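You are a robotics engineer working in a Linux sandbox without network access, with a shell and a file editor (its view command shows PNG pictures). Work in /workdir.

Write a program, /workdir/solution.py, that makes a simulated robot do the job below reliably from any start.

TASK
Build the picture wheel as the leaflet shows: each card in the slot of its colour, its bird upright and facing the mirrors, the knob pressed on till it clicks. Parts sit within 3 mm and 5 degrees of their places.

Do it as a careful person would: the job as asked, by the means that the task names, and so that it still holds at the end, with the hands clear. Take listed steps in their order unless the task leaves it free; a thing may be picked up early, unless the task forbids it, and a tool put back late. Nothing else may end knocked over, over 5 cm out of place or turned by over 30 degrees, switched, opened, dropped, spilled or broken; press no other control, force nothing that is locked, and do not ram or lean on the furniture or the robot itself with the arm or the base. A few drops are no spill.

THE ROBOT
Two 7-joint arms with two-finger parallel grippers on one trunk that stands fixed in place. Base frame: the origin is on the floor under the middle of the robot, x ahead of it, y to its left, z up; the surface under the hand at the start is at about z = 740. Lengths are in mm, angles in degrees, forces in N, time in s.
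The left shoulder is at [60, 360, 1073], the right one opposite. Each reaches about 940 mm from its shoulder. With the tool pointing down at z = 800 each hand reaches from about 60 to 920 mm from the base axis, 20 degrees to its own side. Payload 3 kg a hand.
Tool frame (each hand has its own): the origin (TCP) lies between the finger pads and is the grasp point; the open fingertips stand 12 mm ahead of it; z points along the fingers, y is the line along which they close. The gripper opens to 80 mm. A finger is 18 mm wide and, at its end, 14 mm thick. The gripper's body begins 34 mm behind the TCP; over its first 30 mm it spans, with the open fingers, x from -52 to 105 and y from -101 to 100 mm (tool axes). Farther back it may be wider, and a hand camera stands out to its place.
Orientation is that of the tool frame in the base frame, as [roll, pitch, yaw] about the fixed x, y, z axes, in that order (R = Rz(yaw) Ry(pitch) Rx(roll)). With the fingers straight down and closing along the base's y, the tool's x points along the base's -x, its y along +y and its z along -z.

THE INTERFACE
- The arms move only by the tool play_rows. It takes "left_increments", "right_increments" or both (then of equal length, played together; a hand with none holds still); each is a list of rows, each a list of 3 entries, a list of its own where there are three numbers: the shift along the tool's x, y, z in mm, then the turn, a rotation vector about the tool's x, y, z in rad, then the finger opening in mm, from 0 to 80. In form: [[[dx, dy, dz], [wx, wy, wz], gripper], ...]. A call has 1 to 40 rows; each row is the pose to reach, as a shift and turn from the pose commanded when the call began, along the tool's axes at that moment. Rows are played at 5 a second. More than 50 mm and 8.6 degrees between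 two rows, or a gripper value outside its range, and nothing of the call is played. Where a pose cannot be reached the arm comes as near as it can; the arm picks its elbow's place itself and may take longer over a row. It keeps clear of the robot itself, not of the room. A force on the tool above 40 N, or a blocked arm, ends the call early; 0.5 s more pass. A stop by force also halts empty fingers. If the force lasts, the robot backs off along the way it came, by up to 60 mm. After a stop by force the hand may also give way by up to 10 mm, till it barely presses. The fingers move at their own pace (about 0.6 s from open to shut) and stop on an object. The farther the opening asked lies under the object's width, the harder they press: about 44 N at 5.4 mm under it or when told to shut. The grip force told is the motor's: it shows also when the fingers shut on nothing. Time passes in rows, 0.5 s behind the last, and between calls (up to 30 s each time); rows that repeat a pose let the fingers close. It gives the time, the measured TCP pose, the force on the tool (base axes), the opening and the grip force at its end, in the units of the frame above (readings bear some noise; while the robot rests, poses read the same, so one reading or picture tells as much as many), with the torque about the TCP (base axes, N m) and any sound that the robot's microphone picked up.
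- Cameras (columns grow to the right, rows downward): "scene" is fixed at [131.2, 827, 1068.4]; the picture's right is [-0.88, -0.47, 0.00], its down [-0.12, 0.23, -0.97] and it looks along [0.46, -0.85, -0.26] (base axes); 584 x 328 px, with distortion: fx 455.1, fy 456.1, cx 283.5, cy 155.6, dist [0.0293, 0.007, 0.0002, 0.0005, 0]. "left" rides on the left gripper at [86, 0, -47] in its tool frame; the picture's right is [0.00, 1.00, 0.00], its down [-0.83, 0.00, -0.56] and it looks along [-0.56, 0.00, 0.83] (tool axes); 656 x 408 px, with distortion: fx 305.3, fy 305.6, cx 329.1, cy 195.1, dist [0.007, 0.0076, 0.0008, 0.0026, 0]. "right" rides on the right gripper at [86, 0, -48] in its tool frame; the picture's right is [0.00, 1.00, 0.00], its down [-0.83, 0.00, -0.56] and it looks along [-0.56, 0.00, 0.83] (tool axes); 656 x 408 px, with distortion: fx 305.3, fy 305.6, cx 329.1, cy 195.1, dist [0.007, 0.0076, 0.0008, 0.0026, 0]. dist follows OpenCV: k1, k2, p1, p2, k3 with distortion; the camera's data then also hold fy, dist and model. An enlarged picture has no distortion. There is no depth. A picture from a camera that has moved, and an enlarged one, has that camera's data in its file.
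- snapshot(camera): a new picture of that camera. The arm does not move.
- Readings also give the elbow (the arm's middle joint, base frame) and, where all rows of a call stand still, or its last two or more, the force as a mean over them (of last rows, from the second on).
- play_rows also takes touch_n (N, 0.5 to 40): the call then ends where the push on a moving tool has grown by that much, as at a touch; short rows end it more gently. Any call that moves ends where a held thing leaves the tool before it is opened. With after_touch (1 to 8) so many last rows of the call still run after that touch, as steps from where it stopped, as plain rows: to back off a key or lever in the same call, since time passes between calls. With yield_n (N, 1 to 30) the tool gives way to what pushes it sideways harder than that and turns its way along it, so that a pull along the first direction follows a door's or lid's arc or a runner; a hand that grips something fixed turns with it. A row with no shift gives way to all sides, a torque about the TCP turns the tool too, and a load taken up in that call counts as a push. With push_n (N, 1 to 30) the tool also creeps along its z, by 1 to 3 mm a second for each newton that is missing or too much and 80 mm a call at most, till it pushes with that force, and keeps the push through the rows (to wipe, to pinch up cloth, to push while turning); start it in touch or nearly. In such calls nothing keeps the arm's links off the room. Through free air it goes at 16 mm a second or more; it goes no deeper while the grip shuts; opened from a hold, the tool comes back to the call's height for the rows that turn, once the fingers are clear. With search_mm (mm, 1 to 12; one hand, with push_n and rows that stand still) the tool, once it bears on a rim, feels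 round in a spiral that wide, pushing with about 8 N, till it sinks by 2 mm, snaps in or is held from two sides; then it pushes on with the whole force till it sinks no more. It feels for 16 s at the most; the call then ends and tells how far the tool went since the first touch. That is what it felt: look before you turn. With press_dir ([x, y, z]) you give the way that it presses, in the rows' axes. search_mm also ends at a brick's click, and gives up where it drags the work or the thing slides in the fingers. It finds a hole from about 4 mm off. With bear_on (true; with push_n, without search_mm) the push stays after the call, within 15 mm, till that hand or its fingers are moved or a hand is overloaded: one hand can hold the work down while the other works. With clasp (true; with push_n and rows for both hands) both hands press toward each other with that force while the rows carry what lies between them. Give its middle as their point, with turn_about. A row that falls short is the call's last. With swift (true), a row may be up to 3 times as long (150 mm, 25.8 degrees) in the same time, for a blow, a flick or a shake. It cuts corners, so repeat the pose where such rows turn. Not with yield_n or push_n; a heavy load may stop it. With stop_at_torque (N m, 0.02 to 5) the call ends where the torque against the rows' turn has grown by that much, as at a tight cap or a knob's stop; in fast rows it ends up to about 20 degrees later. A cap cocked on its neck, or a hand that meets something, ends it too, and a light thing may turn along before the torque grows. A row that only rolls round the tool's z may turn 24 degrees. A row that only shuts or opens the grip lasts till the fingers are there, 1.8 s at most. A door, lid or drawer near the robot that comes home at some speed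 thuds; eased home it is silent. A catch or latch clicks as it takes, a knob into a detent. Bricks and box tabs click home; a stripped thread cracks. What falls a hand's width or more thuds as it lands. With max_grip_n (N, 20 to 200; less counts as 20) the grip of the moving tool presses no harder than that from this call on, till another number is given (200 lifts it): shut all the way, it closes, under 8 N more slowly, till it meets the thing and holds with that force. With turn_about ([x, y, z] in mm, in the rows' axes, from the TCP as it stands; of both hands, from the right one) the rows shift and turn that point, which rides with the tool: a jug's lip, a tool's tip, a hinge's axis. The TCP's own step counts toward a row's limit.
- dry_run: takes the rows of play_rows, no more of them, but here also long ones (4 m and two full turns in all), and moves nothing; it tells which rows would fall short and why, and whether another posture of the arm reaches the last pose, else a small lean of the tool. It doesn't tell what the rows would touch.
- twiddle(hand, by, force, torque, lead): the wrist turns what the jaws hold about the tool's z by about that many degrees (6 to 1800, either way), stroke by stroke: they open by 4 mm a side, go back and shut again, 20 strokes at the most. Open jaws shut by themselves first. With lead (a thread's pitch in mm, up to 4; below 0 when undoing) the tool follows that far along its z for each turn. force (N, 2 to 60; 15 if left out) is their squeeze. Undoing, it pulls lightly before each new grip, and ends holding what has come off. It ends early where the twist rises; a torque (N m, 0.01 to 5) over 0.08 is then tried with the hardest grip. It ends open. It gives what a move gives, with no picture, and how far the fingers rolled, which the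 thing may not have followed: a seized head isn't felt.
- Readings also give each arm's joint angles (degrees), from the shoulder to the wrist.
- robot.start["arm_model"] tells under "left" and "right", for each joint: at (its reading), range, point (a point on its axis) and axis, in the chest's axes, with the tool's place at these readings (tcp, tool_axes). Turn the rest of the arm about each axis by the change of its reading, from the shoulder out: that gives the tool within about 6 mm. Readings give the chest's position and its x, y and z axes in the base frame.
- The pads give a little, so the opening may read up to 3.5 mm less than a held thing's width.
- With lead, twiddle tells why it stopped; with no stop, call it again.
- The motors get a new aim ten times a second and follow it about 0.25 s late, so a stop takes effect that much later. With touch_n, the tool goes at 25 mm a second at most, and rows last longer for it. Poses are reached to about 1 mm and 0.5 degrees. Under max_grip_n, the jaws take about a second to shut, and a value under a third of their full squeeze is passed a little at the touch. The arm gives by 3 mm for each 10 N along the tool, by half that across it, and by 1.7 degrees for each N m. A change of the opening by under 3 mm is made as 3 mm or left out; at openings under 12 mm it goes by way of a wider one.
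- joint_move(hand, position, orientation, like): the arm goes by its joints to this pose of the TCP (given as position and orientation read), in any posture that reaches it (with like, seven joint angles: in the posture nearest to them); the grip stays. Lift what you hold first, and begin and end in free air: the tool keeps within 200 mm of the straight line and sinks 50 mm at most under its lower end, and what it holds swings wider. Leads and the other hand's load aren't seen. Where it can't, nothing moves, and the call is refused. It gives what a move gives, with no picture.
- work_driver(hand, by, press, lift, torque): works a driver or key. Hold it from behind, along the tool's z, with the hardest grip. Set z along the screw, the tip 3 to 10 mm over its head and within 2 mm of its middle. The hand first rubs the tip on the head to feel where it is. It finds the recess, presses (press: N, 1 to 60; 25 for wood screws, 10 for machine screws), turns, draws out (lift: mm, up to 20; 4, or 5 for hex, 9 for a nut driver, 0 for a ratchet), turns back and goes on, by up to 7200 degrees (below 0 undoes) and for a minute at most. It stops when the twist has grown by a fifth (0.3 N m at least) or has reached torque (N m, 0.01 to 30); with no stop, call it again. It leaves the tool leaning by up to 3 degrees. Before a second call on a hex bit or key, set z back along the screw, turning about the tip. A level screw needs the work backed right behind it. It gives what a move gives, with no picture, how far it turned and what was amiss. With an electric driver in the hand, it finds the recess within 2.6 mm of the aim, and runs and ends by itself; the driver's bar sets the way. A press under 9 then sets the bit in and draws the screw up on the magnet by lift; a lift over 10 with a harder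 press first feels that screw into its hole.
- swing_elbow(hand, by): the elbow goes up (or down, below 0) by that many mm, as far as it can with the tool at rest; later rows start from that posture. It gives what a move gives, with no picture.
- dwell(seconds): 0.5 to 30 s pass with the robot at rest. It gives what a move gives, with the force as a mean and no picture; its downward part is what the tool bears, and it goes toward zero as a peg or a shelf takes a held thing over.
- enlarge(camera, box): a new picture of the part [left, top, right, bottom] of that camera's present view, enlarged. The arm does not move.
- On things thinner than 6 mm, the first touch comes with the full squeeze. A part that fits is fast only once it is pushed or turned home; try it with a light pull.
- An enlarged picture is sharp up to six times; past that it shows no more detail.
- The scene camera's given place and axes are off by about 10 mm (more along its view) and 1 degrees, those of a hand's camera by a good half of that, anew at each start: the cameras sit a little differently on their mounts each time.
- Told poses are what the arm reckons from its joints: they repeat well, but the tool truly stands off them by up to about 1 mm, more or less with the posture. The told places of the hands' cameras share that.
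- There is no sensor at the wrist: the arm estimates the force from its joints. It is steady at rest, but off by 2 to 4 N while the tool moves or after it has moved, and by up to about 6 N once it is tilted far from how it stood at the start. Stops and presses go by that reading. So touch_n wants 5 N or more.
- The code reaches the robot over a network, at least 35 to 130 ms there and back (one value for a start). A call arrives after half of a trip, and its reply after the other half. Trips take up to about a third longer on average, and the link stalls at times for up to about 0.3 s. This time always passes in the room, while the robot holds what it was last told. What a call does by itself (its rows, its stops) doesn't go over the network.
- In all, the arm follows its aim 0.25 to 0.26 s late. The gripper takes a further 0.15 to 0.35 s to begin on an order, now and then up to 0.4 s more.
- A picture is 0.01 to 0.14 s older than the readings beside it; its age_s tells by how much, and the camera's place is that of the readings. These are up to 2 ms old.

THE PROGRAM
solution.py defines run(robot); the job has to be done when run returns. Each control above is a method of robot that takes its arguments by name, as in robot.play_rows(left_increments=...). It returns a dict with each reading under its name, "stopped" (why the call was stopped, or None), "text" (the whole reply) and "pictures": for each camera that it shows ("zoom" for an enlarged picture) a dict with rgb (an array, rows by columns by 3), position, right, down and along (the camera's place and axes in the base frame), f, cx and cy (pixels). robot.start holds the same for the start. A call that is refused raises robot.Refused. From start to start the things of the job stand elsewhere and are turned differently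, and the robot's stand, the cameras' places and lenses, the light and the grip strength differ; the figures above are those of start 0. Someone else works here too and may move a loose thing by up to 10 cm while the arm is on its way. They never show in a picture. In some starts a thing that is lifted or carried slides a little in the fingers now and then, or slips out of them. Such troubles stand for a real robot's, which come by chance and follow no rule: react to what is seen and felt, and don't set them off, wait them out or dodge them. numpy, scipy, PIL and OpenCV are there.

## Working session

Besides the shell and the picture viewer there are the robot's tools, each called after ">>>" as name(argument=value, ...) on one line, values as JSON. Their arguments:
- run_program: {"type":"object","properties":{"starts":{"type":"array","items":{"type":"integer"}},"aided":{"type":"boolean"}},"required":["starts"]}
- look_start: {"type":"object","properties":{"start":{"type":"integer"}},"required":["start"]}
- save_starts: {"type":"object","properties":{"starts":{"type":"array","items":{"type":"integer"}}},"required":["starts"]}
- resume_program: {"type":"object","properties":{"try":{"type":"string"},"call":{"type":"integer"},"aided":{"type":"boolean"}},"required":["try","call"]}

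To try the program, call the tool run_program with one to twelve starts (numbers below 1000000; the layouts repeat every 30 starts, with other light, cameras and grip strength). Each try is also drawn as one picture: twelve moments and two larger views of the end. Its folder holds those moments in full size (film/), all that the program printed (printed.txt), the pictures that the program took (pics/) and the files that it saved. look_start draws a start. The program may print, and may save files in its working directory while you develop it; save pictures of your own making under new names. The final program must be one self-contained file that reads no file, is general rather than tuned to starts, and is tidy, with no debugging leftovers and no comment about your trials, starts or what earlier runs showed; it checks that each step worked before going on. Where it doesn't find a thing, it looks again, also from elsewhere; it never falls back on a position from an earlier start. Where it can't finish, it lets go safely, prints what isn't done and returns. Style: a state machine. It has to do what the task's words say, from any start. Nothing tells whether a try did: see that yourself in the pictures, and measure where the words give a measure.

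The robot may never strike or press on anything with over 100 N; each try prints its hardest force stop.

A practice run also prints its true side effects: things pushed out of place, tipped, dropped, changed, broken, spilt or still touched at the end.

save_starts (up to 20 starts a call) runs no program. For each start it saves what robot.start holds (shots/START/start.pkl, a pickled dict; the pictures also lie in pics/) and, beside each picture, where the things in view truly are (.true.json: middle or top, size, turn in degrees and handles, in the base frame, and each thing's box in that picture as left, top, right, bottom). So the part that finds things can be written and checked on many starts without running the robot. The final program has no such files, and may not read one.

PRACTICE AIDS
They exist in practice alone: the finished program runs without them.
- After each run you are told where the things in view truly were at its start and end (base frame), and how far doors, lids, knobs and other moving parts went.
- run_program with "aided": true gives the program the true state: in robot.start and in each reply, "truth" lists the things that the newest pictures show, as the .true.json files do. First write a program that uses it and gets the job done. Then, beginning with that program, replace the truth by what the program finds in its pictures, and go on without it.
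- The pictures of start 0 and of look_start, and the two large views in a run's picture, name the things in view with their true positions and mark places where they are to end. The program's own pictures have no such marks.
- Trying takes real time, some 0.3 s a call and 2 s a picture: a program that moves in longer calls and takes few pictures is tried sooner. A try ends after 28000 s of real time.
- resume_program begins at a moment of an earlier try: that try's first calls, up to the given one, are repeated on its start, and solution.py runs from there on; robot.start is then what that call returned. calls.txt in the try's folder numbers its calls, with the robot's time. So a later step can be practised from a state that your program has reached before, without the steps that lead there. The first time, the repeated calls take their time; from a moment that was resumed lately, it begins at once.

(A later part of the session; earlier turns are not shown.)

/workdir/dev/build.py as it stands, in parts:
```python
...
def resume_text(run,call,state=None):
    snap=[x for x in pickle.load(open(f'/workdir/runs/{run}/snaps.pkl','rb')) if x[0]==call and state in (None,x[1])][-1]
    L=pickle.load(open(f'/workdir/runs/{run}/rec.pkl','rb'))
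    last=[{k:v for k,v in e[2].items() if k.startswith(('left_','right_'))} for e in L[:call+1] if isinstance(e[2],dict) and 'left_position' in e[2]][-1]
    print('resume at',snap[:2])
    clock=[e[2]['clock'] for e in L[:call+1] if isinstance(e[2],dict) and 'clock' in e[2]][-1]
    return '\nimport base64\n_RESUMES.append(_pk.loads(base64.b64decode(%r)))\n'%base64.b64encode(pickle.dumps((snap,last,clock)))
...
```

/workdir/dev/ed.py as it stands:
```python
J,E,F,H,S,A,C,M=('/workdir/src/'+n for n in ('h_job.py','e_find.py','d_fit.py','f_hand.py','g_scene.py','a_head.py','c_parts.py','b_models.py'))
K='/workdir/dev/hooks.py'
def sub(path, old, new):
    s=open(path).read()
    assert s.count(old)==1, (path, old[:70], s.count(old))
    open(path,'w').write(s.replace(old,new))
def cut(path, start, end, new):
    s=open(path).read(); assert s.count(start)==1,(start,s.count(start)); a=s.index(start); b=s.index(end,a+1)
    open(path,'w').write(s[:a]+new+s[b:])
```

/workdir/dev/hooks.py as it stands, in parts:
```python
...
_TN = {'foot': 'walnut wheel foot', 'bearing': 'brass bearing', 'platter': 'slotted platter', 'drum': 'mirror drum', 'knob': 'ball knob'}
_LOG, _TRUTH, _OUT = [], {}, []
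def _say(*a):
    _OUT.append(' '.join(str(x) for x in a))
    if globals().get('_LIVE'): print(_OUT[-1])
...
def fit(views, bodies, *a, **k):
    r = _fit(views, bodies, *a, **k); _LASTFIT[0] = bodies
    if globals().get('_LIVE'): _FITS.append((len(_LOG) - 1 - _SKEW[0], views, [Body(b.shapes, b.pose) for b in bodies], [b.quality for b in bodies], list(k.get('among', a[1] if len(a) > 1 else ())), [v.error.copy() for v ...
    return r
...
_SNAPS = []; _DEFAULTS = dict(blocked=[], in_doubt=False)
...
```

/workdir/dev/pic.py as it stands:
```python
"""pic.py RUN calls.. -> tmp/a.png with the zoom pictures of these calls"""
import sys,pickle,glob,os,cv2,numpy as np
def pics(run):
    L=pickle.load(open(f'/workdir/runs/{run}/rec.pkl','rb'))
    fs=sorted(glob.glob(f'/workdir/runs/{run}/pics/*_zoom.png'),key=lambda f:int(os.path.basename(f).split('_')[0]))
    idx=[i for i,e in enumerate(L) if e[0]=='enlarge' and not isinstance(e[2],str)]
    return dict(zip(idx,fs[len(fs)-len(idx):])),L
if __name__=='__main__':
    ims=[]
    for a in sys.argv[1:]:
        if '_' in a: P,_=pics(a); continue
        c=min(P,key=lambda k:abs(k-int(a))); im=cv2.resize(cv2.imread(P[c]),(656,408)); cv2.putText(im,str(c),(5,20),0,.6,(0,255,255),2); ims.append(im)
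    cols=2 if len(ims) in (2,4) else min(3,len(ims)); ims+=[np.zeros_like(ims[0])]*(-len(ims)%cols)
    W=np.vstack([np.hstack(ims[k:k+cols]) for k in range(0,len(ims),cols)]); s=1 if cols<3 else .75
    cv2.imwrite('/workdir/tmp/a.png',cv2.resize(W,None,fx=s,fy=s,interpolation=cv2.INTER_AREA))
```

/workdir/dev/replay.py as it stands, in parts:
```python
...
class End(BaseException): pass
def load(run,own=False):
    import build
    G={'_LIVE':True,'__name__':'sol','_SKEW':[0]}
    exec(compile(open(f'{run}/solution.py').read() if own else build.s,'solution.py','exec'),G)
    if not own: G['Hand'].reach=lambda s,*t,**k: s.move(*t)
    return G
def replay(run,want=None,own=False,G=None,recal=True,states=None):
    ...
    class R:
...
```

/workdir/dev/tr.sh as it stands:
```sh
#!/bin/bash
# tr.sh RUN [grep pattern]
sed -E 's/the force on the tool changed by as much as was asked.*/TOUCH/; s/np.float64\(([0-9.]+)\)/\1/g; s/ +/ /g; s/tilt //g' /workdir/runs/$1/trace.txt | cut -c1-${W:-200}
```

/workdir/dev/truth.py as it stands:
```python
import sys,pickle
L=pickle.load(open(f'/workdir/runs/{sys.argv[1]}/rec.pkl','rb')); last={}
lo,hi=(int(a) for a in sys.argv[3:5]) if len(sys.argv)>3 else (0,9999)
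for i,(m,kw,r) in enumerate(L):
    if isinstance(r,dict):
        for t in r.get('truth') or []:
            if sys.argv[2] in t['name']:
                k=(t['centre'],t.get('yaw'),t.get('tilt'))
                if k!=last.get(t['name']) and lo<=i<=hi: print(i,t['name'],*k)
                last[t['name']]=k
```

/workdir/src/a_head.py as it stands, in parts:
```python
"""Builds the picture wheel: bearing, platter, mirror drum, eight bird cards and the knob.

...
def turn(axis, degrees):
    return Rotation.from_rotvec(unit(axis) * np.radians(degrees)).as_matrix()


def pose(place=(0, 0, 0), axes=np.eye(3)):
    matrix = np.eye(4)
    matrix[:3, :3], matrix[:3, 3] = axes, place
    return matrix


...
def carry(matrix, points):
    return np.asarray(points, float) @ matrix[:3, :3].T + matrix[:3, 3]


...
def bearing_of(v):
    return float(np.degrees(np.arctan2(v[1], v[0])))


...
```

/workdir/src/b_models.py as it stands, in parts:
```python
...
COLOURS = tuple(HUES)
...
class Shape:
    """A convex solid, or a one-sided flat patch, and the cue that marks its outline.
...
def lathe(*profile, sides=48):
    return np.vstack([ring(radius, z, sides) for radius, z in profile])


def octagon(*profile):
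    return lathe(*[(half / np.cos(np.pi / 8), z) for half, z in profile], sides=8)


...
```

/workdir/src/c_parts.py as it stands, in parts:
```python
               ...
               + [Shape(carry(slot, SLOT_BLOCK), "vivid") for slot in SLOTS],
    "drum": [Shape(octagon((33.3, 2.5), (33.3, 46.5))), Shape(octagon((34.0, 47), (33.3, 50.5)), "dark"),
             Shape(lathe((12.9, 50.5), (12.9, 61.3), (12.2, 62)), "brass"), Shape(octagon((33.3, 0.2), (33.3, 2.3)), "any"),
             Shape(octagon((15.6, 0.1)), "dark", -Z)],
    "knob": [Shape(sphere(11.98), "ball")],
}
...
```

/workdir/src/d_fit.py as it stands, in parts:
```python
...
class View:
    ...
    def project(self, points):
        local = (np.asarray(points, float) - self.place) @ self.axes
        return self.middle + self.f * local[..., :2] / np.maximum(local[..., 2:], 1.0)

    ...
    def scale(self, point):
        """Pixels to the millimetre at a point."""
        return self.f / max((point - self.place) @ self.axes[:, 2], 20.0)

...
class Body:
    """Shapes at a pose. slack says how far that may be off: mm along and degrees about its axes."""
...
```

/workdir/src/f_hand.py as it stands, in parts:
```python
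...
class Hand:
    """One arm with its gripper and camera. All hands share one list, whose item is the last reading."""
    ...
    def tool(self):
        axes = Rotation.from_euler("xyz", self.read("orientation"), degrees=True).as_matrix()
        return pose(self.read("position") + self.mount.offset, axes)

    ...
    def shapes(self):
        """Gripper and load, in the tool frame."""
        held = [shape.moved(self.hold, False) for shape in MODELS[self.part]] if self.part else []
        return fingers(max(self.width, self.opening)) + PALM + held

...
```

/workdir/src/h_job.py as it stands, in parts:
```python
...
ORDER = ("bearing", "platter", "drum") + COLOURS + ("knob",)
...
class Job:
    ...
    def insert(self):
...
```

View /workdir/tmp/a.png

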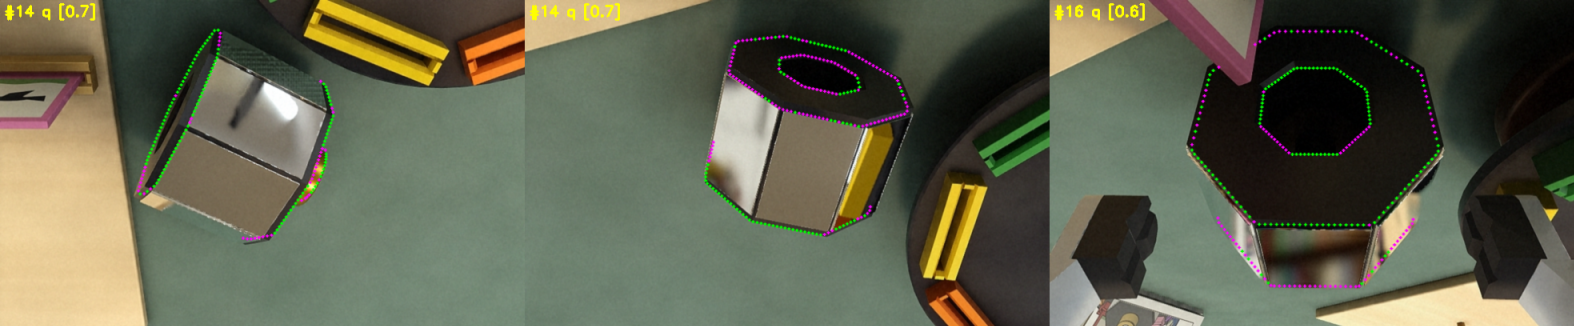

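```bash
cd /workdir && cat > tmp/d2.py <<'EOF'
import sys,pickle; sys.path.insert(0,'/workdir/dev')
import replay as R, numpy as np, cv2
G=R.replay('runs/026_start9',[14,16]); globals().update({k:v for k,v in G.items() if not k.startswith('__')})
e14=[f for f in G['_FITS'] if f[0]==14][-1]; e16=[f for f in G['_FITS'] if f[0]==16][-1]
views=e14[1]+e16[1]; b=e14[2][0]; print(b.pose, e16[2][0].pose)
az=bearing_of(b.pose[:3,2]); print(az)
T=pose((487,-46,774),turn(Z,61)@turn(Y,90))@pose(-Z*31)
ims=[]
for v in views:
    v.error=np.zeros(6)
    c=v.project(carry(T,Z*25)); s=v.scale(T[:3,3])*55; k=330/s
    M=np.array([[k,0,330-k*c[0]],[0,k,330-k*c[1]]]); im=cv2.warpAffine((255*(np.clip(v.rgb,0,255)/255)**.55).astype(np.uint8),M,(660,660),flags=cv2.INTER_CUBIC)
    for pts,col in ((octagon((33.3,0)),(0,255,0)),(octagon((15.6,0)),(0,255,0)),(octagon((34,47)),(255,255,0)),(octagon((33.3,50.5)),(255,0,255))):
        p=v.project(carry(T,pts))*k+M[:,2]
        for q in p: cv2.circle(im,tuple(int(x) for x in q),3,col,-1)
    ims.append(im)
cv2.imwrite('tmp/a.png',np.hstack(ims)[...,::-1])
EOF
python tmp/d2.py | tail -9
```

```text
  TROUBLE the drum is not where it was #16 q [0.56]
[[ -0.   -0.9   0.5 473. ]
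 [ -0.    0.5   0.9 -72.2]
 [ -1.   -0.   -0.  771.6]
 [  0.    0.    0.    1. ]] [[ -0.   -0.9   0.5 473.4]
 [ -0.    0.5   0.9 -70.1]
 [ -1.   -0.   -0.  774.4]
 [  0.    0.    0.    1. ]]
60.957318783001654
```

View /workdir/tmp/a.png

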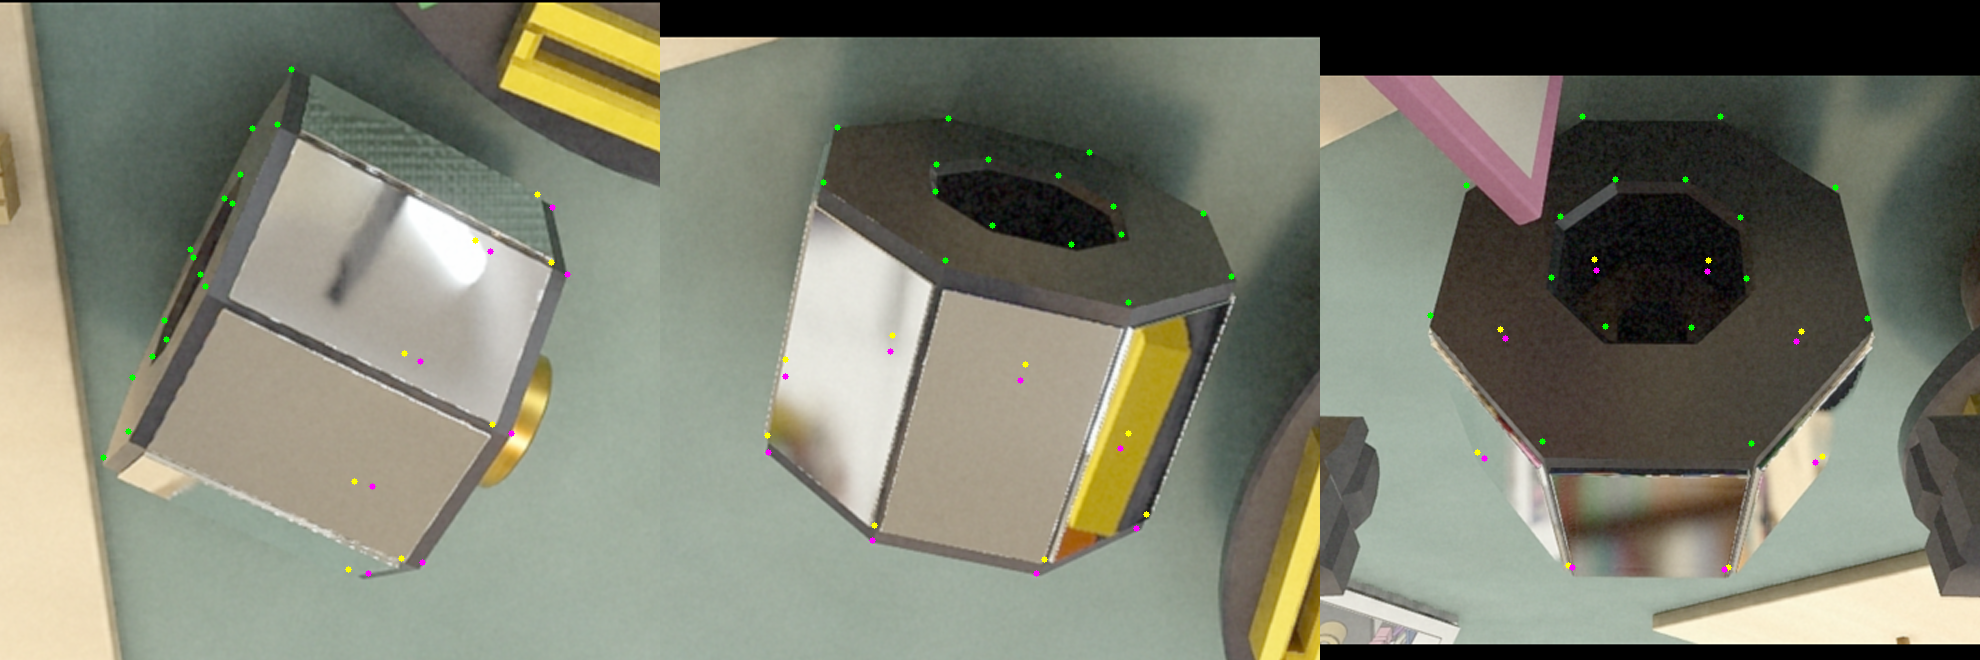

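```bash
cd /workdir && cat >> tmp/d2.py <<'EOF'
from scipy.optimize import least_squares
obs={0:dict(base=[(280,128),(210,293),(128,440),(117,478)],lid=[(567,272),(511,434),(421,567),(360,578)]),
 1:dict(base=[(838,131),(950,121),(1204,218),(1233,289),(1130,316),(937,274),(817,193)],lid=[(766,452),(873,541),(1040,573),(1139,531)]),
 2:dict(base=[(1582,121),(1722,121),(1839,193),(1872,328),(1756,460),(1543,459),(1430,329),(1465,193)],lid=[(1570,576),(1733,576)],sock=[(1614,182),(1688,182),(1744,222),(1751,284),(1694,345),(1604,344),(1548,284),(1557,222)])}
def res(p):
    at=T@pose(p[:3],Rotation.from_rotvec(p[3:6]).as_matrix()); r=[]
    for i,v in enumerate(views):
        c=v.project(carry(T,Z*25)); s=v.scale(T[:3,3])*55; k=330/s
        for key,L in obs[i].items():
            pts={'base':octagon((p[6],0)),'lid':octagon((p[7],p[8])),'sock':octagon((p[9],0))}[key]
            q=(v.project(carry(at,pts))-c)*k+330+(660*i,0)
            for o in L: r+=list(min(q-o,key=np.linalg.norm))
    return r
s=least_squares(res,[0,0,0,0,0,0,33.3,33.3,50.5,15.6]); np.set_printoptions(precision=2); print(s.x,np.degrees(s.x[3:6]),np.std(s.fun))
EOF
python tmp/d2.py | tail -1
```

```text
[-1.12  0.01  0.86 -0.01  0.01  0.   33.81 33.94 48.77 16.36] [-0.29  0.64  0.02] 2.7199574343710626
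```

```bash
cd /workdir && cat dev/errs.py; cat dev/hues.py | head -40; ls runs | grep -E "^02[45]" | tr '\n' ' '
```

```text
import sys,io,contextlib,re,numpy as np
sys.path.insert(0,'/workdir/dev')
import replay
from multiprocessing import Pool
def one(run):
    b=io.StringIO()
    with contextlib.redirect_stdout(b): replay.replay('/workdir/runs/'+run)
    return b.getvalue()
if __name__=='__main__':
    outs=Pool(2).map(one,sys.argv[1:]); T={}
    for run,o in zip(sys.argv[1:],outs):
        cur=''
        for l in o.split('\n'):
            if l.startswith('['): cur=l.split()[1].strip(']')
            if 'diverged' in l: print(run,l)
            m=re.search(r'(ERR|REL) \[([^\]]*)\]',l)
            if m:
                w=l.split(); kind=w[0]; name=w[1] if kind=='measure' else w[2] if kind=='at' else cur
                if name in 'red orange yellow green teal blue purple pink'.split(): name='card'
                T.setdefault((kind,name),[]).append([float(x) for x in m.group(2).split()])
    np.set_printoptions(precision=2,suppress=True)
    for k,v in sorted(T.items()):
        v=np.array(v); print(k,len(v),'mean',v.mean(0),'rms',np.sqrt((v**2).mean(0)),'max',np.abs(v).max(0))
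"""hues.py: colour of table and card frames per run and camera, from truth"""
import sys,pickle,glob,os,numpy as np,cv2
sys.path.insert(0,'/workdir/dev'); import build
G={'__name__':'x'}; exec(build.s,G); globals().update({k:v for k,v in G.items() if not k.startswith('__')})
def views(run):
    L=pickle.load(open(f'{run}/rec.pkl','rb')); S=pickle.load(open(f'{run}/snaps.pkl','rb'))
    fs=sorted(glob.glob(f'{run}/pics/*_zoom.png'),key=lambda f:int(os.path.basename(f).split('_')[0]))
    fs=fs[len(fs)-sum(1 for e in L if e[0]=='enlarge' and not isinstance(e[2],str)):]; k=0; last=L[0][2]
    for i,(m,kw,r) in enumerate(L):
        if not isinstance(r,dict): continue
        if m!='enlarge': last=r; continue
        snap=([s for s in S if s[0]<i])[-1]; h=kw['camera']
        mo=Mount.__new__(Mount); vars(mo).update(S[-1][2]['hands'][h][1])
        yield i,h,snap,(lambda r=r,k=k,last=last,mo=mo,h=h:View(dict(r['pictures']['zoom'],rgb=cv2.imread(fs[k])[...,::-1]),last[h+'_position'],mo)),r,last
        k+=1
if __name__=='__main__':
  out=[]
  for run in sorted(sum([glob.glob(f'runs/{n}_start*') for n in sys.argv[1:]],[])):
    tab={}; cols={}
    for i,h,snap,mk,r,last in views(run):
        name=snap[2]['job']['name']
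        if h not in tab:
            v=mk(); m=stain('table',v.rgb)>0; lg=logs(v.rgb[m]); p=stain('paper',v.rgb)>0; lp=logs(v.rgb[p])
            tab[h]=(np.median(lg[:,0]-lg[:,1]),np.median(lg[:,2]-lg[:,1]),np.median(v.rgb[m][:,1]),np.median(lp[:,0]-lp[:,1]),np.median(lp[:,2]-lp[:,1]))
        if name in COLOURS and snap[1] in('locate','aim','check'):
            t=[t for t in r.get('truth') or [] if t['name']==name+' bird card']
            if not t or t[0]['tilt']>3: continue
            v=mk(); at=pose(np.array(t[0]['centre'])-Z*26,turn(Z,t[0]['yaw']-90))
            side=np.sign(carry(inverse(at),v.place)[0])
            if abs(unit(carry(inverse(at),v.place))[0])<.25: continue
            pts=carry(at,box((1.5*side,),np.linspace(-14,14,8),(10.5,) if side>0 else (15,22,30)))
            px=v.project(pts)
            if v.shows(px).all(): out.append((run,h,name,snap[1],np.median(v.colours(px),axis=0),tab[h]))
    print(run,*['%s %.2f %.2f g%d paper %.2f %.2f'%(h[0],*t) for h,t in tab.items()])
  pickle.dump(out,open('tmp/hues.pkl','wb'))
024_start1 024_start10 024_start11 024_start12 024_start14 024_start19 024_start26 024_start27 024_start5 024_start6 024_start7 024_start9 025_start1 025_start10 025_start13 025_start14 025_start15 025_start16 025_start17 025_start20 025_start21 025_start26 025_start27 025_start9 
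```

```bash
cd /workdir && cat > tmp/d3.py <<'EOF'
import sys,pickle,io,contextlib; sys.path.insert(0,'/workdir/dev')
import replay as R, numpy as np, cv2
cases=[]; G=R.load('x')
for run in '026_start9 025_start1 025_start10 025_start14 025_start15 025_start16 025_start17 025_start20 025_start21 025_start27 024_start5 024_start6'.split():
    S=pickle.load(open(f'runs/{run}/snaps.pkl','rb')); L=pickle.load(open(f'runs/{run}/rec.pkl','rb'))
    want=[S[i+1][0] for i,s in enumerate(S[:-1]) if s[2]['job']['name']=='drum' and s[1] in('locate','grasp','aim','check')][:4 if run[:3]!='026' else 2]
    G['_FITS'].clear()
    with contextlib.redirect_stdout(io.StringIO()): R.replay('runs/'+run,want,G=G)
    last={}
    for f in G['_FITS']:
        if f[2][0].shapes is G['MODELS']['drum'] or len(f[2][0].shapes)==5 and f[2][0].shapes[2].mark=='brass': last[f[0]]=f
    for n,f in last.items():
        t=[t for t in L[n][2].get('truth') or [] if t['name']=='mirror drum']
        if t and f[3][0]>.5 and (len(f[1])>1): cases.append((run,n,f,t[0]))
globals().update({k:v for k,v in G.items() if not k.startswith('__')}); fit=G['_fit']; np.set_printoptions(precision=2)
def model(ba,bz,la,lz0,lz1,lb,so,cz):
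    return [Shape(octagon((33.3, bz), (33.3, lz0))), Shape(octagon((la, lz0), (lb, lz1)), "dark"),
             Shape(lathe((12.9, lz1), (12.9, cz-.7), (12.2, cz)), "brass"), Shape(octagon((ba, 0.05), (ba, bz)), "any"), Shape(octagon((so, 0.0)), "dark", -Z)]
def ev(p,show=False):
    M=model(*p); E=[];Q=[]
    for run,n,f,t in cases:
        b=Body(M,f[2][0].pose,(3,3,3,3,3,3)); 
        for r in (3,1.5): fit(f[1],[b],r,f[4]+f[2][1:],loose=.4,rounds=4)
        E.append(carry(b.pose,Z*31)-t['centre']); Q.append(b.quality)
    E=np.array(E); print(p,'lying',E[0],'%.2f'%Q[0],'rest mean',E[1:].mean(0),'rms',np.sqrt((E[1:]**2).mean(0)),'q %.3f'%np.mean(Q[1:]),len(Q))
for p in [(33.3,2.3,34,47,50.5,33.3,15.6,62),(33.9,3,33.9,47,50,33.9,16.4,62),(33.9,3,33.9,46,49,33.9,16.4,62),(33.9,3,33.9,46.5,49.5,33.9,16.4,62),(33.9,2,33.9,48,50,33.9,16.4,62),(33.9,3,33.9,47,50,33.9,15.4,62)]: ev(p)
EOF
python tmp/d3.py
```

```text
(33.3, 2.3, 34, 47, 50.5, 33.3, 15.6, 62) lying [ 1.08  0.96 -3.49] 0.67 rest mean [-0.34  0.26  1.09] rms [0.72 0.86 1.77] q 0.834 30
(33.9, 3, 33.9, 47, 50, 33.9, 16.4, 62) lying [ 0.41  0.32 -0.52] 0.87 rest mean [-0.07  0.23  0.3 ] rms [0.48 0.65 0.72] q 0.780 30
(33.9, 3, 33.9, 46, 49, 33.9, 16.4, 62) lying [-0.45 -0.    2.71] 0.84 rest mean [-0.2   0.81  1.61] rms [0.57 1.37 1.85] q 0.787 30
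(33.9, 3, 33.9, 46.5, 49.5, 33.9, 16.4, 62) lying [-0.01  0.14  1.11] 0.88 rest mean [-0.15  0.51  0.96] rms [0.5  0.89 1.2 ] q 0.799 30
(33.9, 2, 33.9, 48, 50, 33.9, 16.4, 62) lying [ 1.13  0.33 -1.94] 0.77 rest mean [-0.02  0.12 -0.05] rms [0.5  0.74 0.75] q 0.674 30
(33.9, 3, 33.9, 47, 50, 33.9, 15.4, 62) lying [ 0.51  0.49 -0.93] 0.86 rest mean [-0.07  0.23  0.3 ] rms [0.48 0.65 0.72] q 0.780 30
```

```bash
cd /workdir && sed -i '$d' tmp/d3.py && cat >> tmp/d3.py <<'EOF'
for p in [(33.9,3,33.9,46.5,50,33.9,16.4,62),(33.9,3,33.9,46.5,50,33.5,16.4,62),(33.9,3,33.6,46.5,50,33.6,16.4,62),(33.6,3,33.6,46.5,50,33.6,16.4,62),(33.6,3.4,33.6,46.6,50,33.6,16.4,62),(33.9,3.5,33.9,46.5,50,33.9,16.4,62),(33.9,4,33.9,46,50,33.9,16.4,62),(33.6,2.5,33.9,46.7,50,33.7,16.4,62)]: ev(p)
EOF
python tmp/d3.py
```

```text
(33.9, 3, 33.9, 46.5, 50, 33.9, 16.4, 62) lying [ 0.41  0.31 -0.51] 0.87 rest mean [-0.08  0.56  0.54] rms [0.48 0.9  0.88] q 0.822 30
(33.9, 3, 33.9, 46.5, 50, 33.5, 16.4, 62) lying [0.23 0.21 0.26] 0.86 rest mean [-0.23  0.47  1.17] rms [0.55 0.93 1.56] q 0.833 30
(33.9, 3, 33.6, 46.5, 50, 33.6, 16.4, 62) lying [0.26 0.24 0.09] 0.86 rest mean [-0.23  0.43  0.92] rms [0.52 0.88 1.24] q 0.789 30
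(33.6, 3, 33.6, 46.5, 50, 33.6, 16.4, 62) lying [0.32 0.18 0.02] 0.82 rest mean [-0.33  0.5   1.06] rms [0.62 1.   1.42] q 0.792 30
(33.6, 3.4, 33.6, 46.6, 50, 33.6, 16.4, 62) lying [-0.01  0.11  0.72] 0.89 rest mean [-0.32  0.41  1.01] rms [0.63 0.9  1.39] q 0.781 30
(33.9, 3.5, 33.9, 46.5, 50, 33.9, 16.4, 62) lying [-0.02  0.21  0.44] 0.87 rest mean [-0.08  0.56  0.53] rms [0.48 0.89 0.87] q 0.822 30
(33.9, 4, 33.9, 46, 50, 33.9, 16.4, 62) lying [-0.54 -0.14  1.88] 0.82 rest mean [0.03 0.84 0.62] rms [0.48 1.21 0.9 ] q 0.829 30
(33.6, 2.5, 33.9, 46.7, 50, 33.7, 16.4, 62) lying [ 0.76  0.17 -0.94] 0.76 rest mean [-0.24  0.4   0.9 ] rms [0.56 0.85 1.29] q 0.810 30
```

```bash
cd /workdir && sed -i '$d' tmp/d3.py && cat >> tmp/d3.py <<'EOF'
for p in [(34,3.2,34,46.7,50,34,16.4,62),(33.9,3.2,34,46.6,50,33.9,16.4,62)]: ev(p)
EOF
python tmp/d3.py; cat > tmp/e9.py <<'EOF'
import sys; sys.path.insert(0,'/workdir/dev')
from ed import *
cut(C,'''    "drum": [Shape(octagon((33.3, 2.5)''','''    "knob": [Shape(sphere''','''    "drum": [Shape(octagon((33.3, 3.2), (33.3, 46.7))), Shape(octagon((34, 46.7), (34, 50)), "dark"),
             Shape(lathe((12.9, 50), (12.9, 61.3), (12.2, 62)), "brass"), Shape(octagon((33.9, 0.05), (33.9, 3.2)), "any"),
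             Shape(octagon((16.4, 0)), "dark", -Z)],
''')
EOF
python tmp/e9.py; python dev/build.py 025_start9@122@recover
```

```text
(34, 3.2, 34, 46.7, 50, 34, 16.4, 62) lying [ 0.27  0.31 -0.3 ] 0.88 rest mean [0.   0.43 0.27] rms [0.48 0.73 0.71] q 0.815 30
(33.9, 3.2, 34, 46.6, 50, 33.9, 16.4, 62) lying [ 0.23  0.28 -0.13] 0.87 rest mean [-0.06  0.49  0.51] rms [0.48 0.81 0.87] q 0.831 30
resume at (122, 'recover')
1909 lines
```

>>> resume_program(try="025_start9", call=122, aided=true)

```text
start 9: the program ran to its end; ended at 634 s after 288 calls; force stops 0; side effects: none; picture: runs/027_start9/film.png
truly, at the start (base frame, mm): walnut wheel foot middle [372.0, 26.0, 799.0], turned 91.0 degrees; brass bearing middle [361.0, 343.0, 753.0], turned -44.0 degrees; slotted platter middle [531.0, 315.0, 762.0], turned -32.0 degrees; mirror drum middle [606.0, -91.0, 777.0], turned -154.0 degrees; red bird card middle [464.0, -187.0, 774.0], turned -90.0 degrees; orange bird card middle [394.0, -241.0, 774.0], turned -90.0 degrees; yellow bird card middle [464.0, -295.0, 774.0], turned -90.0 degrees; green bird card middle [394.0, -133.0, 774.0], turned -90.0 degrees; teal bird card middle [394.0, -295.0, 774.0], turned -90.0 degrees; blue bird card middle [464.0, -241.0, 774.0], turned -90.0 degrees; purple bird card middle [394.0, -187.0, 774.0], turned -90.0 degrees; pink bird card middle [464.0, -133.0, 774.0], turned -90.0 degrees; ball knob middle [615.0, -260.0, 759.0], turned -121.0 degrees; bird card board middle [489.0, -214.0, 748.0], turned -90.0 degrees; platter board middle [497.0, 307.0, 750.0], turned -77.0 degrees; picture wheel leaflet middle [852.0, -7.0, 873.0], turned -87.0 degrees
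truly, at the end (base frame, mm): walnut wheel foot middle [372.0, 26.0, 799.0], turned 91.0 degrees; slotted platter middle [372.0, 26.0, 794.0], turned -155.0 degrees; mirror drum middle [372.0, 26.0, 817.0], turned -22.0 degrees; red bird card middle [401.0, -37.0, 812.0], turned -155.0 degrees; orange bird card middle [348.0, -40.0, 812.0], turned 160.0 degrees; yellow bird card middle [309.0, -3.0, 812.0], turned 115.0 degrees; green bird card middle [307.0, 50.0, 812.0], turned 70.0 degrees; teal bird card middle [343.0, 90.0, 812.0], turned 25.0 degrees; blue bird card middle [397.0, 92.0, 812.0], turned -20.0 degrees; purple bird card middle [436.0, 55.0, 812.0], turned -65.0 degrees; pink bird card middle [438.0, 1.0, 812.0], turned -110.0 degrees; ball knob middle [372.0, 26.0, 861.0], turned 163.0 degrees; platter board middle [497.0, 307.0, 750.0], turned -77.0 degrees; bird card board middle [487.0, -214.0, 748.0], turned -90.0 degrees
The picture wheel is built.
calls 289 clock 634.1 cpu 21
```

```bash
cd /workdir; W=170 dev/tr.sh 027_start9 | head -32; python dev/truth.py 027_start9 "card board" | head; python dev/build.py 025_start26@60@check;  W=170 dev/tr.sh 025_start26 | sed -n '/insert bearing/,$p' | head -12
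```

```text
[recover drum] #0 t=0
[check drum] #2 t=208
 elbow left [29.3, -30.2, -44.1, 145.8, -24.1, 59.2, 2.2] -> [-16.3, -21.9, -0.6, 146.8, -0.5, 55.1, -16.6]
 at seat drum q 0.84 off [0.9 1.1 1.3] lean 0.4 yaw 0.9 ERR [-0.1 0.2 1. ] 0/0 dyaw -0.5
[locate red] #8 t=218
 measure red True [ 464.2 -186.9 747.9] ERR [ 0.4 0.2 -0.1] 1/0 dyaw -0.1 q 1.00
[grasp red] #12 t=224
 grasp at right [ 464.6 -186.7 794.9] yaw 90 lean 1 cost 0
 lower left 0.3 F [0.2, -0.9, -1.4]
 took right 2.4 [-0.1, -0.9, -1.4] [34.3, 17.3, -9.1, 147.5, 8.3, 15.8, -72.7]
[aim red] #19 t=234
 load moved 3.8 hold [-0.9 -0. 50.7] lean 0.6 REL [-0.5 0.6 0. ] q [0.94, 0.85]
[insert red] #22 t=237
 lower left -1.1 F [-0.2, 0.6, -0.6]
 lower left 0.4 F [-1.1, -0.9, 0.6]
[check red] #28 t=247
 at seat red q 0.90 off [0.6 0.4 1.1] lean 0.6 yaw 0.2 ERR [-0.4 -0.4 1.1] 1/0 dyaw -0.4
[locate orange] #31 t=250
 measure orange True [ 394.3 -240.9 748.1] ERR [0.4 0.3 0.1] 0/0 dyaw -0.1 q 0.97
[grasp orange] #35 t=257
 grasp at right [ 394.6 -240.6 795.1] yaw 90 lean 0 cost 0
 lower left -0.4 F [-0.4, -0.2, 0.3]
 took right 2.4 [-0.5, -0.3, 1.6] [44.9, 10.3, -20.6, 161.0, 18.0, 12.4, -82.7]
[aim orange] #42 t=266
 load moved 1.5 hold [-1.1 0.1 46.3] lean 0.3 REL [ 0. 0.5 -0.2] q [0.92, 0.89]
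[insert orange] #45 t=269
 lower left 0.5 F [0.3, -0.5, 0.4]
 lower left 0.3 F [-1.6, -0.5, 1.8]
[check orange] #50 t=278
 at seat orange q 0.92 off [ 0.1 -0.2 0.7] lean 0.9 yaw -0.1 ERR [ 0.6 -0. 0.7] 1/0 dyaw -0.6
[locate yellow] #53 t=281
 elbow right [39.7, -17.1, -31.9, 157.7, -14.9, 37.8, 25.5] -> [-15.2, -16.4, 26.9, 157.9, 11.9, 37.3, 5.7]
0 bird card board [489.0, -214.0, 748.0] -90.0 0
41 bird card board [487.0, -214.0, 748.0] -90.0 0
resume at (60, 'check')
1909 lines
[insert bearing] #53 t=92
 lower left 0.2 F [-0.5, -1.4, 0.4]
[check bearing] #60 t=101
 at seat bearing q 0.98 off [-0.1 0.6 6.2] lean 1.0 yaw 3.2 ERR [ 0.3 -0.4 -1.5] 1/1 
[grasp bearing] #63 t=103
 grasp at [572.1 43.7 792. ] yaw -67 lean 25
 #69 left [570.6, 46.2, 801.0] F [-3.4, -0.6, -1.2] w 42.3 stopped in row 9 (left hand): TOUCH
 #70 left [570.8, 45.9, 800.3] F [-1.9, -1.1, -0.8] w 42.3 stopped in row 3 (left hand): TOUCH
 lower left 8.0 F [-1.9, -1.1, -0.8]
 TROUBLE the fingers met something on their way to the bearing #70 q [0.97]
[recover bearing] #70 t=116
[locate bearing] #70 t=116
```

```bash
cd /workdir
cat > dev/inject.py <<'EOF'


# ---- practice only: lets a carried part go at a random row
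import random as _rnd, os as _os
_rnd.seed(_os.urandom(8))
_PLAN = {n: _rnd.randint(1, 22) for n in ORDER if _rnd.random() < globals().get('_P', {}).get(n, globals().get('_P', {}).get('card', 0) * (n in COLOURS))}
_play0 = Hand.play
def _play(s, rows, **o):
    n = s.part
    if n in _PLAN and s.opening == 0 and not o and _SNAPS[-1][1] in ('grasp', 'aim') and np.abs(rows[-1][0]).max() > 5:
        if _PLAN[n] > len(rows): _PLAN[n] -= len(rows)
        else:
            k = _PLAN.pop(n); w = min(80.0, s.width + 7)
            more = [[r[0], r[1], w] for r in rows[k:k + 2]] or [[rows[-1][0], rows[-1][1], w]]
            s.part = None; _play0(s, rows[:k] + more + [more[-1]]); s.part = n
            _say('  INJECTED drop of', n, 'at', s.tool[:3, 3])
            try: _play0(s, [[[0.] * 3, [0.] * 3, 0.]] * 3)
            finally:
                s.robot.enlarge(camera=s.name, box=[0, 0, 656, 408]); _say('  LANDED', *[(t['centre'], t['tilt'], t['yaw']) for k, (t, c) in _TRUTH.items() if k == _TN.get(n, n + ' bird card') and c > len(_LOG) - 4])
            return None
    return _play0(s, rows, **o)
Hand.play = _play
EOF
echo "_P = dict(drum=0.7, card=0.4)" > tmp/p.py; python dev/build.py 025_start26@60@check
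```

```text
resume at (60, 'check')
1909 lines
```

>>> resume_program(try="025_start26", call=60, aided=true)

```text
start 26: the program ran to its end; ended at 364 s after 125 calls; force stops 0; side effects: none; picture: runs/028_start26/film.png
truly, at the start (base frame, mm): walnut wheel foot middle [572.0, 44.0, 799.0], turned 82.0 degrees; brass bearing middle [420.0, 341.0, 753.0], turned -98.0 degrees; slotted platter middle [554.0, 322.0, 762.0], turned -53.0 degrees; mirror drum middle [590.0, -185.0, 779.0], turned -135.0 degrees; red bird card middle [520.0, -192.0, 774.0], turned -90.0 degrees; orange bird card middle [450.0, -246.0, 774.0], turned -90.0 degrees; yellow bird card middle [520.0, -300.0, 774.0], turned -90.0 degrees; green bird card middle [450.0, -138.0, 774.0], turned -90.0 degrees; teal bird card middle [450.0, -300.0, 774.0], turned -90.0 degrees; blue bird card middle [520.0, -246.0, 774.0], turned -90.0 degrees; purple bird card middle [450.0, -192.0, 774.0], turned -90.0 degrees; pink bird card middle [520.0, -138.0, 774.0], turned -90.0 degrees; ball knob middle [395.0, -342.0, 751.0], turned -120.0 degrees; picture wheel leaflet middle [841.0, 136.0, 873.0], turned -100.0 degrees; bird card board middle [545.0, -219.0, 748.0], turned -90.0 degrees
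truly, at the end (base frame, mm): walnut wheel foot middle [572.0, 44.0, 799.0], turned 82.0 degrees; brass bearing middle [572.0, 44.0, 779.0], turned -70.0 degrees; slotted platter middle [554.0, 322.0, 762.0], turned -53.0 degrees; mirror drum middle [590.0, -185.0, 779.0], turned -135.0 degrees; red bird card middle [520.0, -192.0, 774.0], turned -90.0 degrees; orange bird card middle [450.0, -246.0, 774.0], turned -90.0 degrees; yellow bird card middle [520.0, -300.0, 774.0], turned -90.0 degrees; green bird card middle [450.0, -138.0, 774.0], turned -90.0 degrees; teal bird card middle [450.0, -300.0, 774.0], turned -90.0 degrees; blue bird card middle [520.0, -246.0, 774.0], turned -90.0 degrees; purple bird card middle [450.0, -192.0, 774.0], turned -90.0 degrees; pink bird card middle [520.0, -138.0, 774.0], turned -90.0 degrees; ball knob middle [395.0, -342.0, 751.0], turned -120.0 degrees; platter board middle [519.0, 327.0, 750.0], turned -98.0 degrees; bird card board middle [545.0, -219.0, 748.0], turned -90.0 degrees
bearing: it does not sit right
bearing: it does not sit right
bearing: it does not sit right
bearing: it does not sit right
bearing: it does not sit right
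bearing: it does not sit right
bearing: it does not sit right
bearing: it does not sit right
bearing: it does not sit right
bearing: it does not sit right
Not done: bearing, platter, drum, red, orange, yellow, green, teal, blue, purple, pink, knob
calls 126 clock 363.7 cpu 2
```

```bash
cd /workdir && W=190 dev/tr.sh 028_start26 | head -32; python dev/truth.py 028_start26 bearing | head -20; python dev/pic.py 028_start26 1 3
```

```text
[check bearing] #0 t=0
 at seat bearing q 0.96 off [-0.2 0.7 6.2] lean 0.9 yaw 0.3 ERR [ 0.4 -0.5 -1.6] 1/1 
[push_down bearing] #3 t=103
 lower left -0.2 F [-1.9, 0.4, 2.4]
 lower left 4.5 F [-1.7, -1.7, 11.5]
[check bearing] #12 t=120
 elbow left [-26.7, 24.8, 60.6, 122.6, -29.1, 48.3, -160.3] -> [26.2, 12.6, 5.8, 123.9, -2.0, 43.4, -178.6]
 at seat bearing q 0.95 off [-0.3 0.5 4.5] lean 5.5 yaw -0.2 ERR [ 0.3 -0.7 -1.3] 6/6 
[push_down bearing] #18 t=132
 lower left 0.1 F [-3.3, 0.1, 0.2]
 lower left 4.0 F [-1.6, -0.1, 11.6]
[check bearing] #24 t=147
 elbow left [-21.8, 22.1, 55.4, 122.5, -25.0, 47.4, -163.2] -> [25.6, 12.9, 6.3, 123.4, -2.1, 44.0, -179.0]
 at seat bearing q 0.97 off [-0.4 0.5 4.5] lean 5.4 yaw -0.1 ERR [ 0. -0.6 -1.3] 5/6 
[push_down bearing] #30 t=159
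 lower left 0.6 F [-2.1, 1.3, 0.6]
 #36 left [569.8, 45.1, 798.9] F [-1.8, 1.1, 0.6] w 15.5 stopped in row 4 (left hand): TOUCH
 lower left 4.1 F [-1.7, -0.1, 11.9]
[check bearing] #38 t=176
 elbow left [-24.2, 22.9, 57.8, 123.0, -26.4, 47.4, -161.6] -> [26.3, 12.6, 5.7, 123.9, -2.0, 43.4, -178.1]
 at seat bearing q 0.95 off [-0.3 0.5 4.1] lean 5.4 yaw 1.5 ERR [ 0.1 -0.7 -0.7] 5/6 
[push_down bearing] #44 t=188
 lower left 0.1 F [-2.6, -0.7, 0.4]
 lower left 3.6 F [-1.9, -1.7, 9.9]
[check bearing] #52 t=204
 elbow left [-23.5, 22.9, 56.8, 122.5, -25.6, 47.6, -163.0] -> [26.2, 12.7, 5.6, 123.6, -1.9, 43.9, -179.0]
 at seat bearing q 0.95 off [-0.3 0.5 4. ] lean 5.4 yaw 0.4 ERR [ 0.2 -0.7 -0.8] 5/6 
[push_down bearing] #58 t=216
 lower left -0.9 F [-1.5, -0.1, 1.1]
 lower left 3.9 F [-1.7, -1.3, 8.7]
[check bearing] #65 t=232
 elbow left [-22.9, 22.9, 56.4, 122.4, -25.5, 47.7, -162.5] -> [25.8, 12.8, 6.2, 123.6, -2.2, 43.9, -178.0]
0 brass bearing [572.0, 44.0, 782.0] -69.0 1
11 brass bearing [572.0, 44.0, 780.0] -71.0 7
12 brass bearing [572.0, 44.0, 780.0] -70.0 6
23 brass bearing [572.0, 44.0, 780.0] -71.0 6
24 brass bearing [572.0, 44.0, 780.0] -70.0 6
37 brass bearing [572.0, 44.0, 780.0] -70.0 7
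38 brass bearing [572.0, 44.0, 779.0] -70.0 6
```

View /workdir/runs/028_start26/film.png

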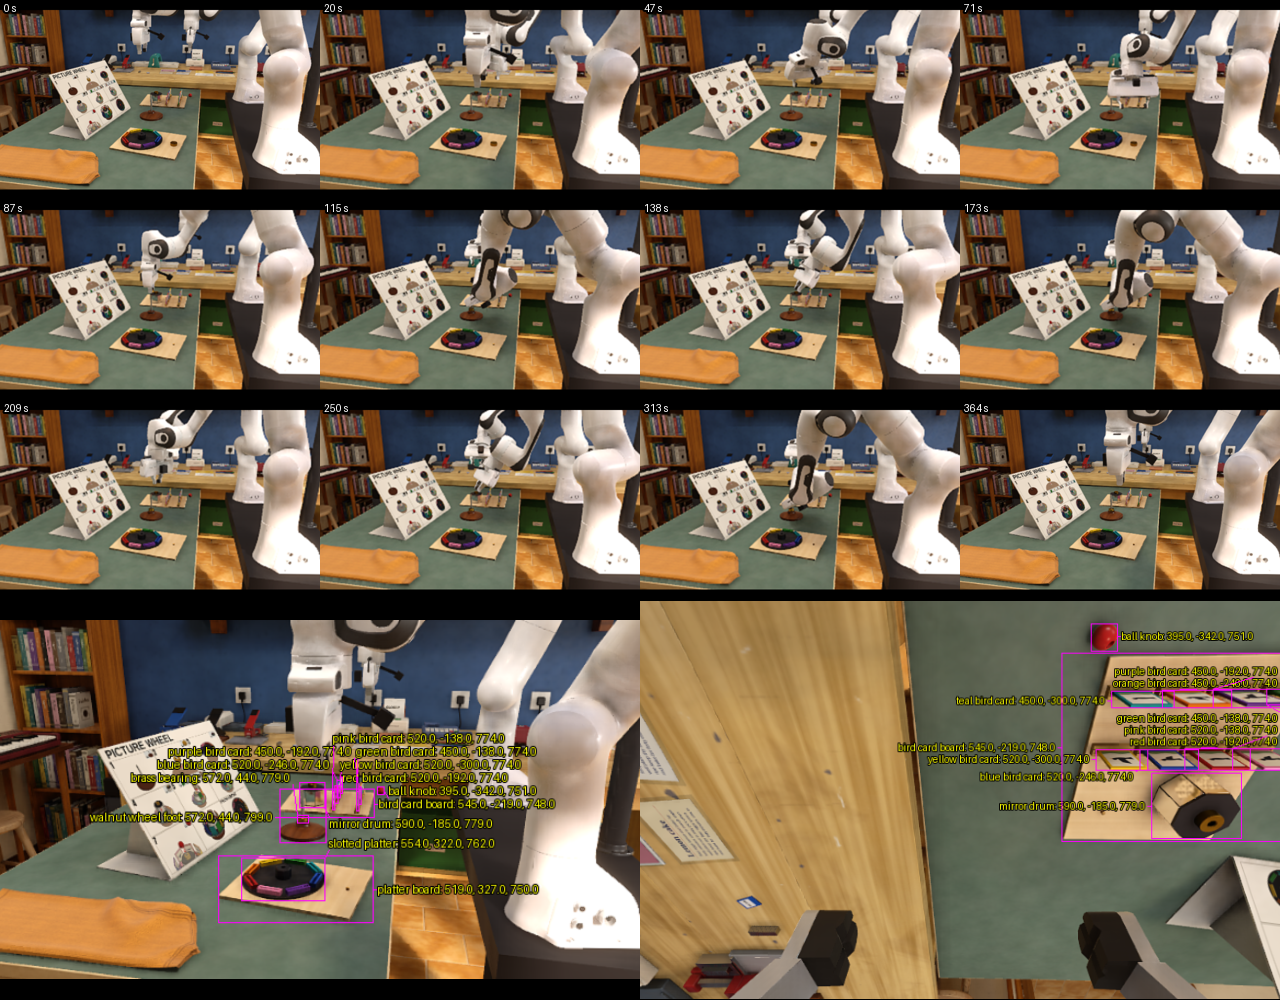

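```bash
cd /workdir && cat > tmp/d4.py <<'EOF'
import sys,pickle; sys.path.insert(0,'/workdir/dev')
import build
G={'__name__':'x'}; exec(build.s,G); globals().update({k:v for k,v in G.items() if not k.startswith('__')})
S=pickle.load(open('runs/028_start26/snaps.pkl','rb')); L=pickle.load(open('runs/028_start26/rec.pkl','rb'))
np.set_printoptions(precision=2,suppress=True)
for n,st,s in S[:8]:
    if st=='push_down': print(n,s['scene']['at']['bearing'][:3,2],s['scene']['at']['bearing'][:3,3],s['scene']['at']['foot'][:3,3])
for i in range(4,13):
    r=L[i][2]
    if 'left_position' in r:
        R=Rotation.from_euler('xyz',r['left_orientation'],degrees=True).as_matrix(); print(i,L[i][0],r['left_position'],'z',R[:,2],'x',R[:,0],'corner',r['left_position']+R@(-9.5,0,12),r['left_wrist_force'],r['left_wrist_torque'])
EOF
python tmp/d4.py; python dev/pic.py 028_start26 2 3 17 18
```

```text
3 [-0.01  0.01  1.  ] [572.43  43.51 780.36] [572.63  42.84 739.2 ]
18 [ 0.09 -0.04  1.  ] [572.26  43.35 778.73] [572.55  42.8  739.21]
30 [ 0.08 -0.05  1.  ] [572.03  43.43 778.7 ] [572.46  42.87 739.2 ]
44 [ 0.08 -0.04  1.  ] [572.11  43.28 778.34] [572.45  42.76 739.19]
4 play_rows [535.1, 54.2, 896.4] z [ 0.51  0.3  -0.81] x [0.69 0.41 0.59] corner [534.6   53.85 881.11] [-0.2, 0.8, 0.7] [-0.29, 0.11, -0.04]
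5 play_rows [545.4, 59.8, 829.4] z [ 0.68 -0.42 -0.6 ] x [ 0.51 -0.31  0.8 ] corner [548.75  57.72 814.61] [-0.5, 0.3, 0.0] [0.05, 0.17, 0.08]
6 play_rows [551.3, 54.4, 822.5] z [ 0.68 -0.42 -0.61] x [ 0.52 -0.32  0.79] corner [554.49  52.41 807.66] [-3.4, -0.3, 1.2] [0.15, -0.06, 0.04]
7 play_rows [552.2, 54.6, 823.4] z [ 0.68 -0.42 -0.6 ] x [ 0.51 -0.31  0.8 ] corner [555.54  52.5  808.61] [-3.7, -0.5, 0.7] [0.09, -0.12, 0.03]
8 play_rows [551.1, 55.6, 823.3] z [ 0.68 -0.42 -0.6 ] x [ 0.51 -0.32  0.8 ] corner [554.42  53.61 808.49] [-1.9, 0.5, -0.1] [0.0, -0.03, -0.09]
9 play_rows [552.2, 55.8, 822.3] z [ 0.68 -0.42 -0.61] x [ 0.52 -0.32  0.79] corner [555.4   53.82 807.46] [-1.9, 0.3, -0.8] [0.05, -0.17, 0.01]
10 play_rows [568.7, 44.2, 807.9] z [ 0.68 -0.42 -0.6 ] x [ 0.51 -0.32  0.8 ] corner [572.01  42.15 793.1 ] [-1.9, 0.4, 2.4] [-0.02, 0.23, 0.21]
11 play_rows [569.6, 44.3, 799.1] z [ 0.68 -0.42 -0.59] x [ 0.5  -0.32  0.8 ] corner [573.02  42.24 784.33] [-1.7, -1.7, 11.5] [0.07, -0.04, 0.3]
12 play_rows [537.6, 63.6, 821.4] z [ 0.68 -0.42 -0.6 ] x [ 0.51 -0.32  0.8 ] corner [540.91  61.55 806.6 ] [-2.1, -0.6, -0.4] [-0.06, -0.06, 0.13]
```

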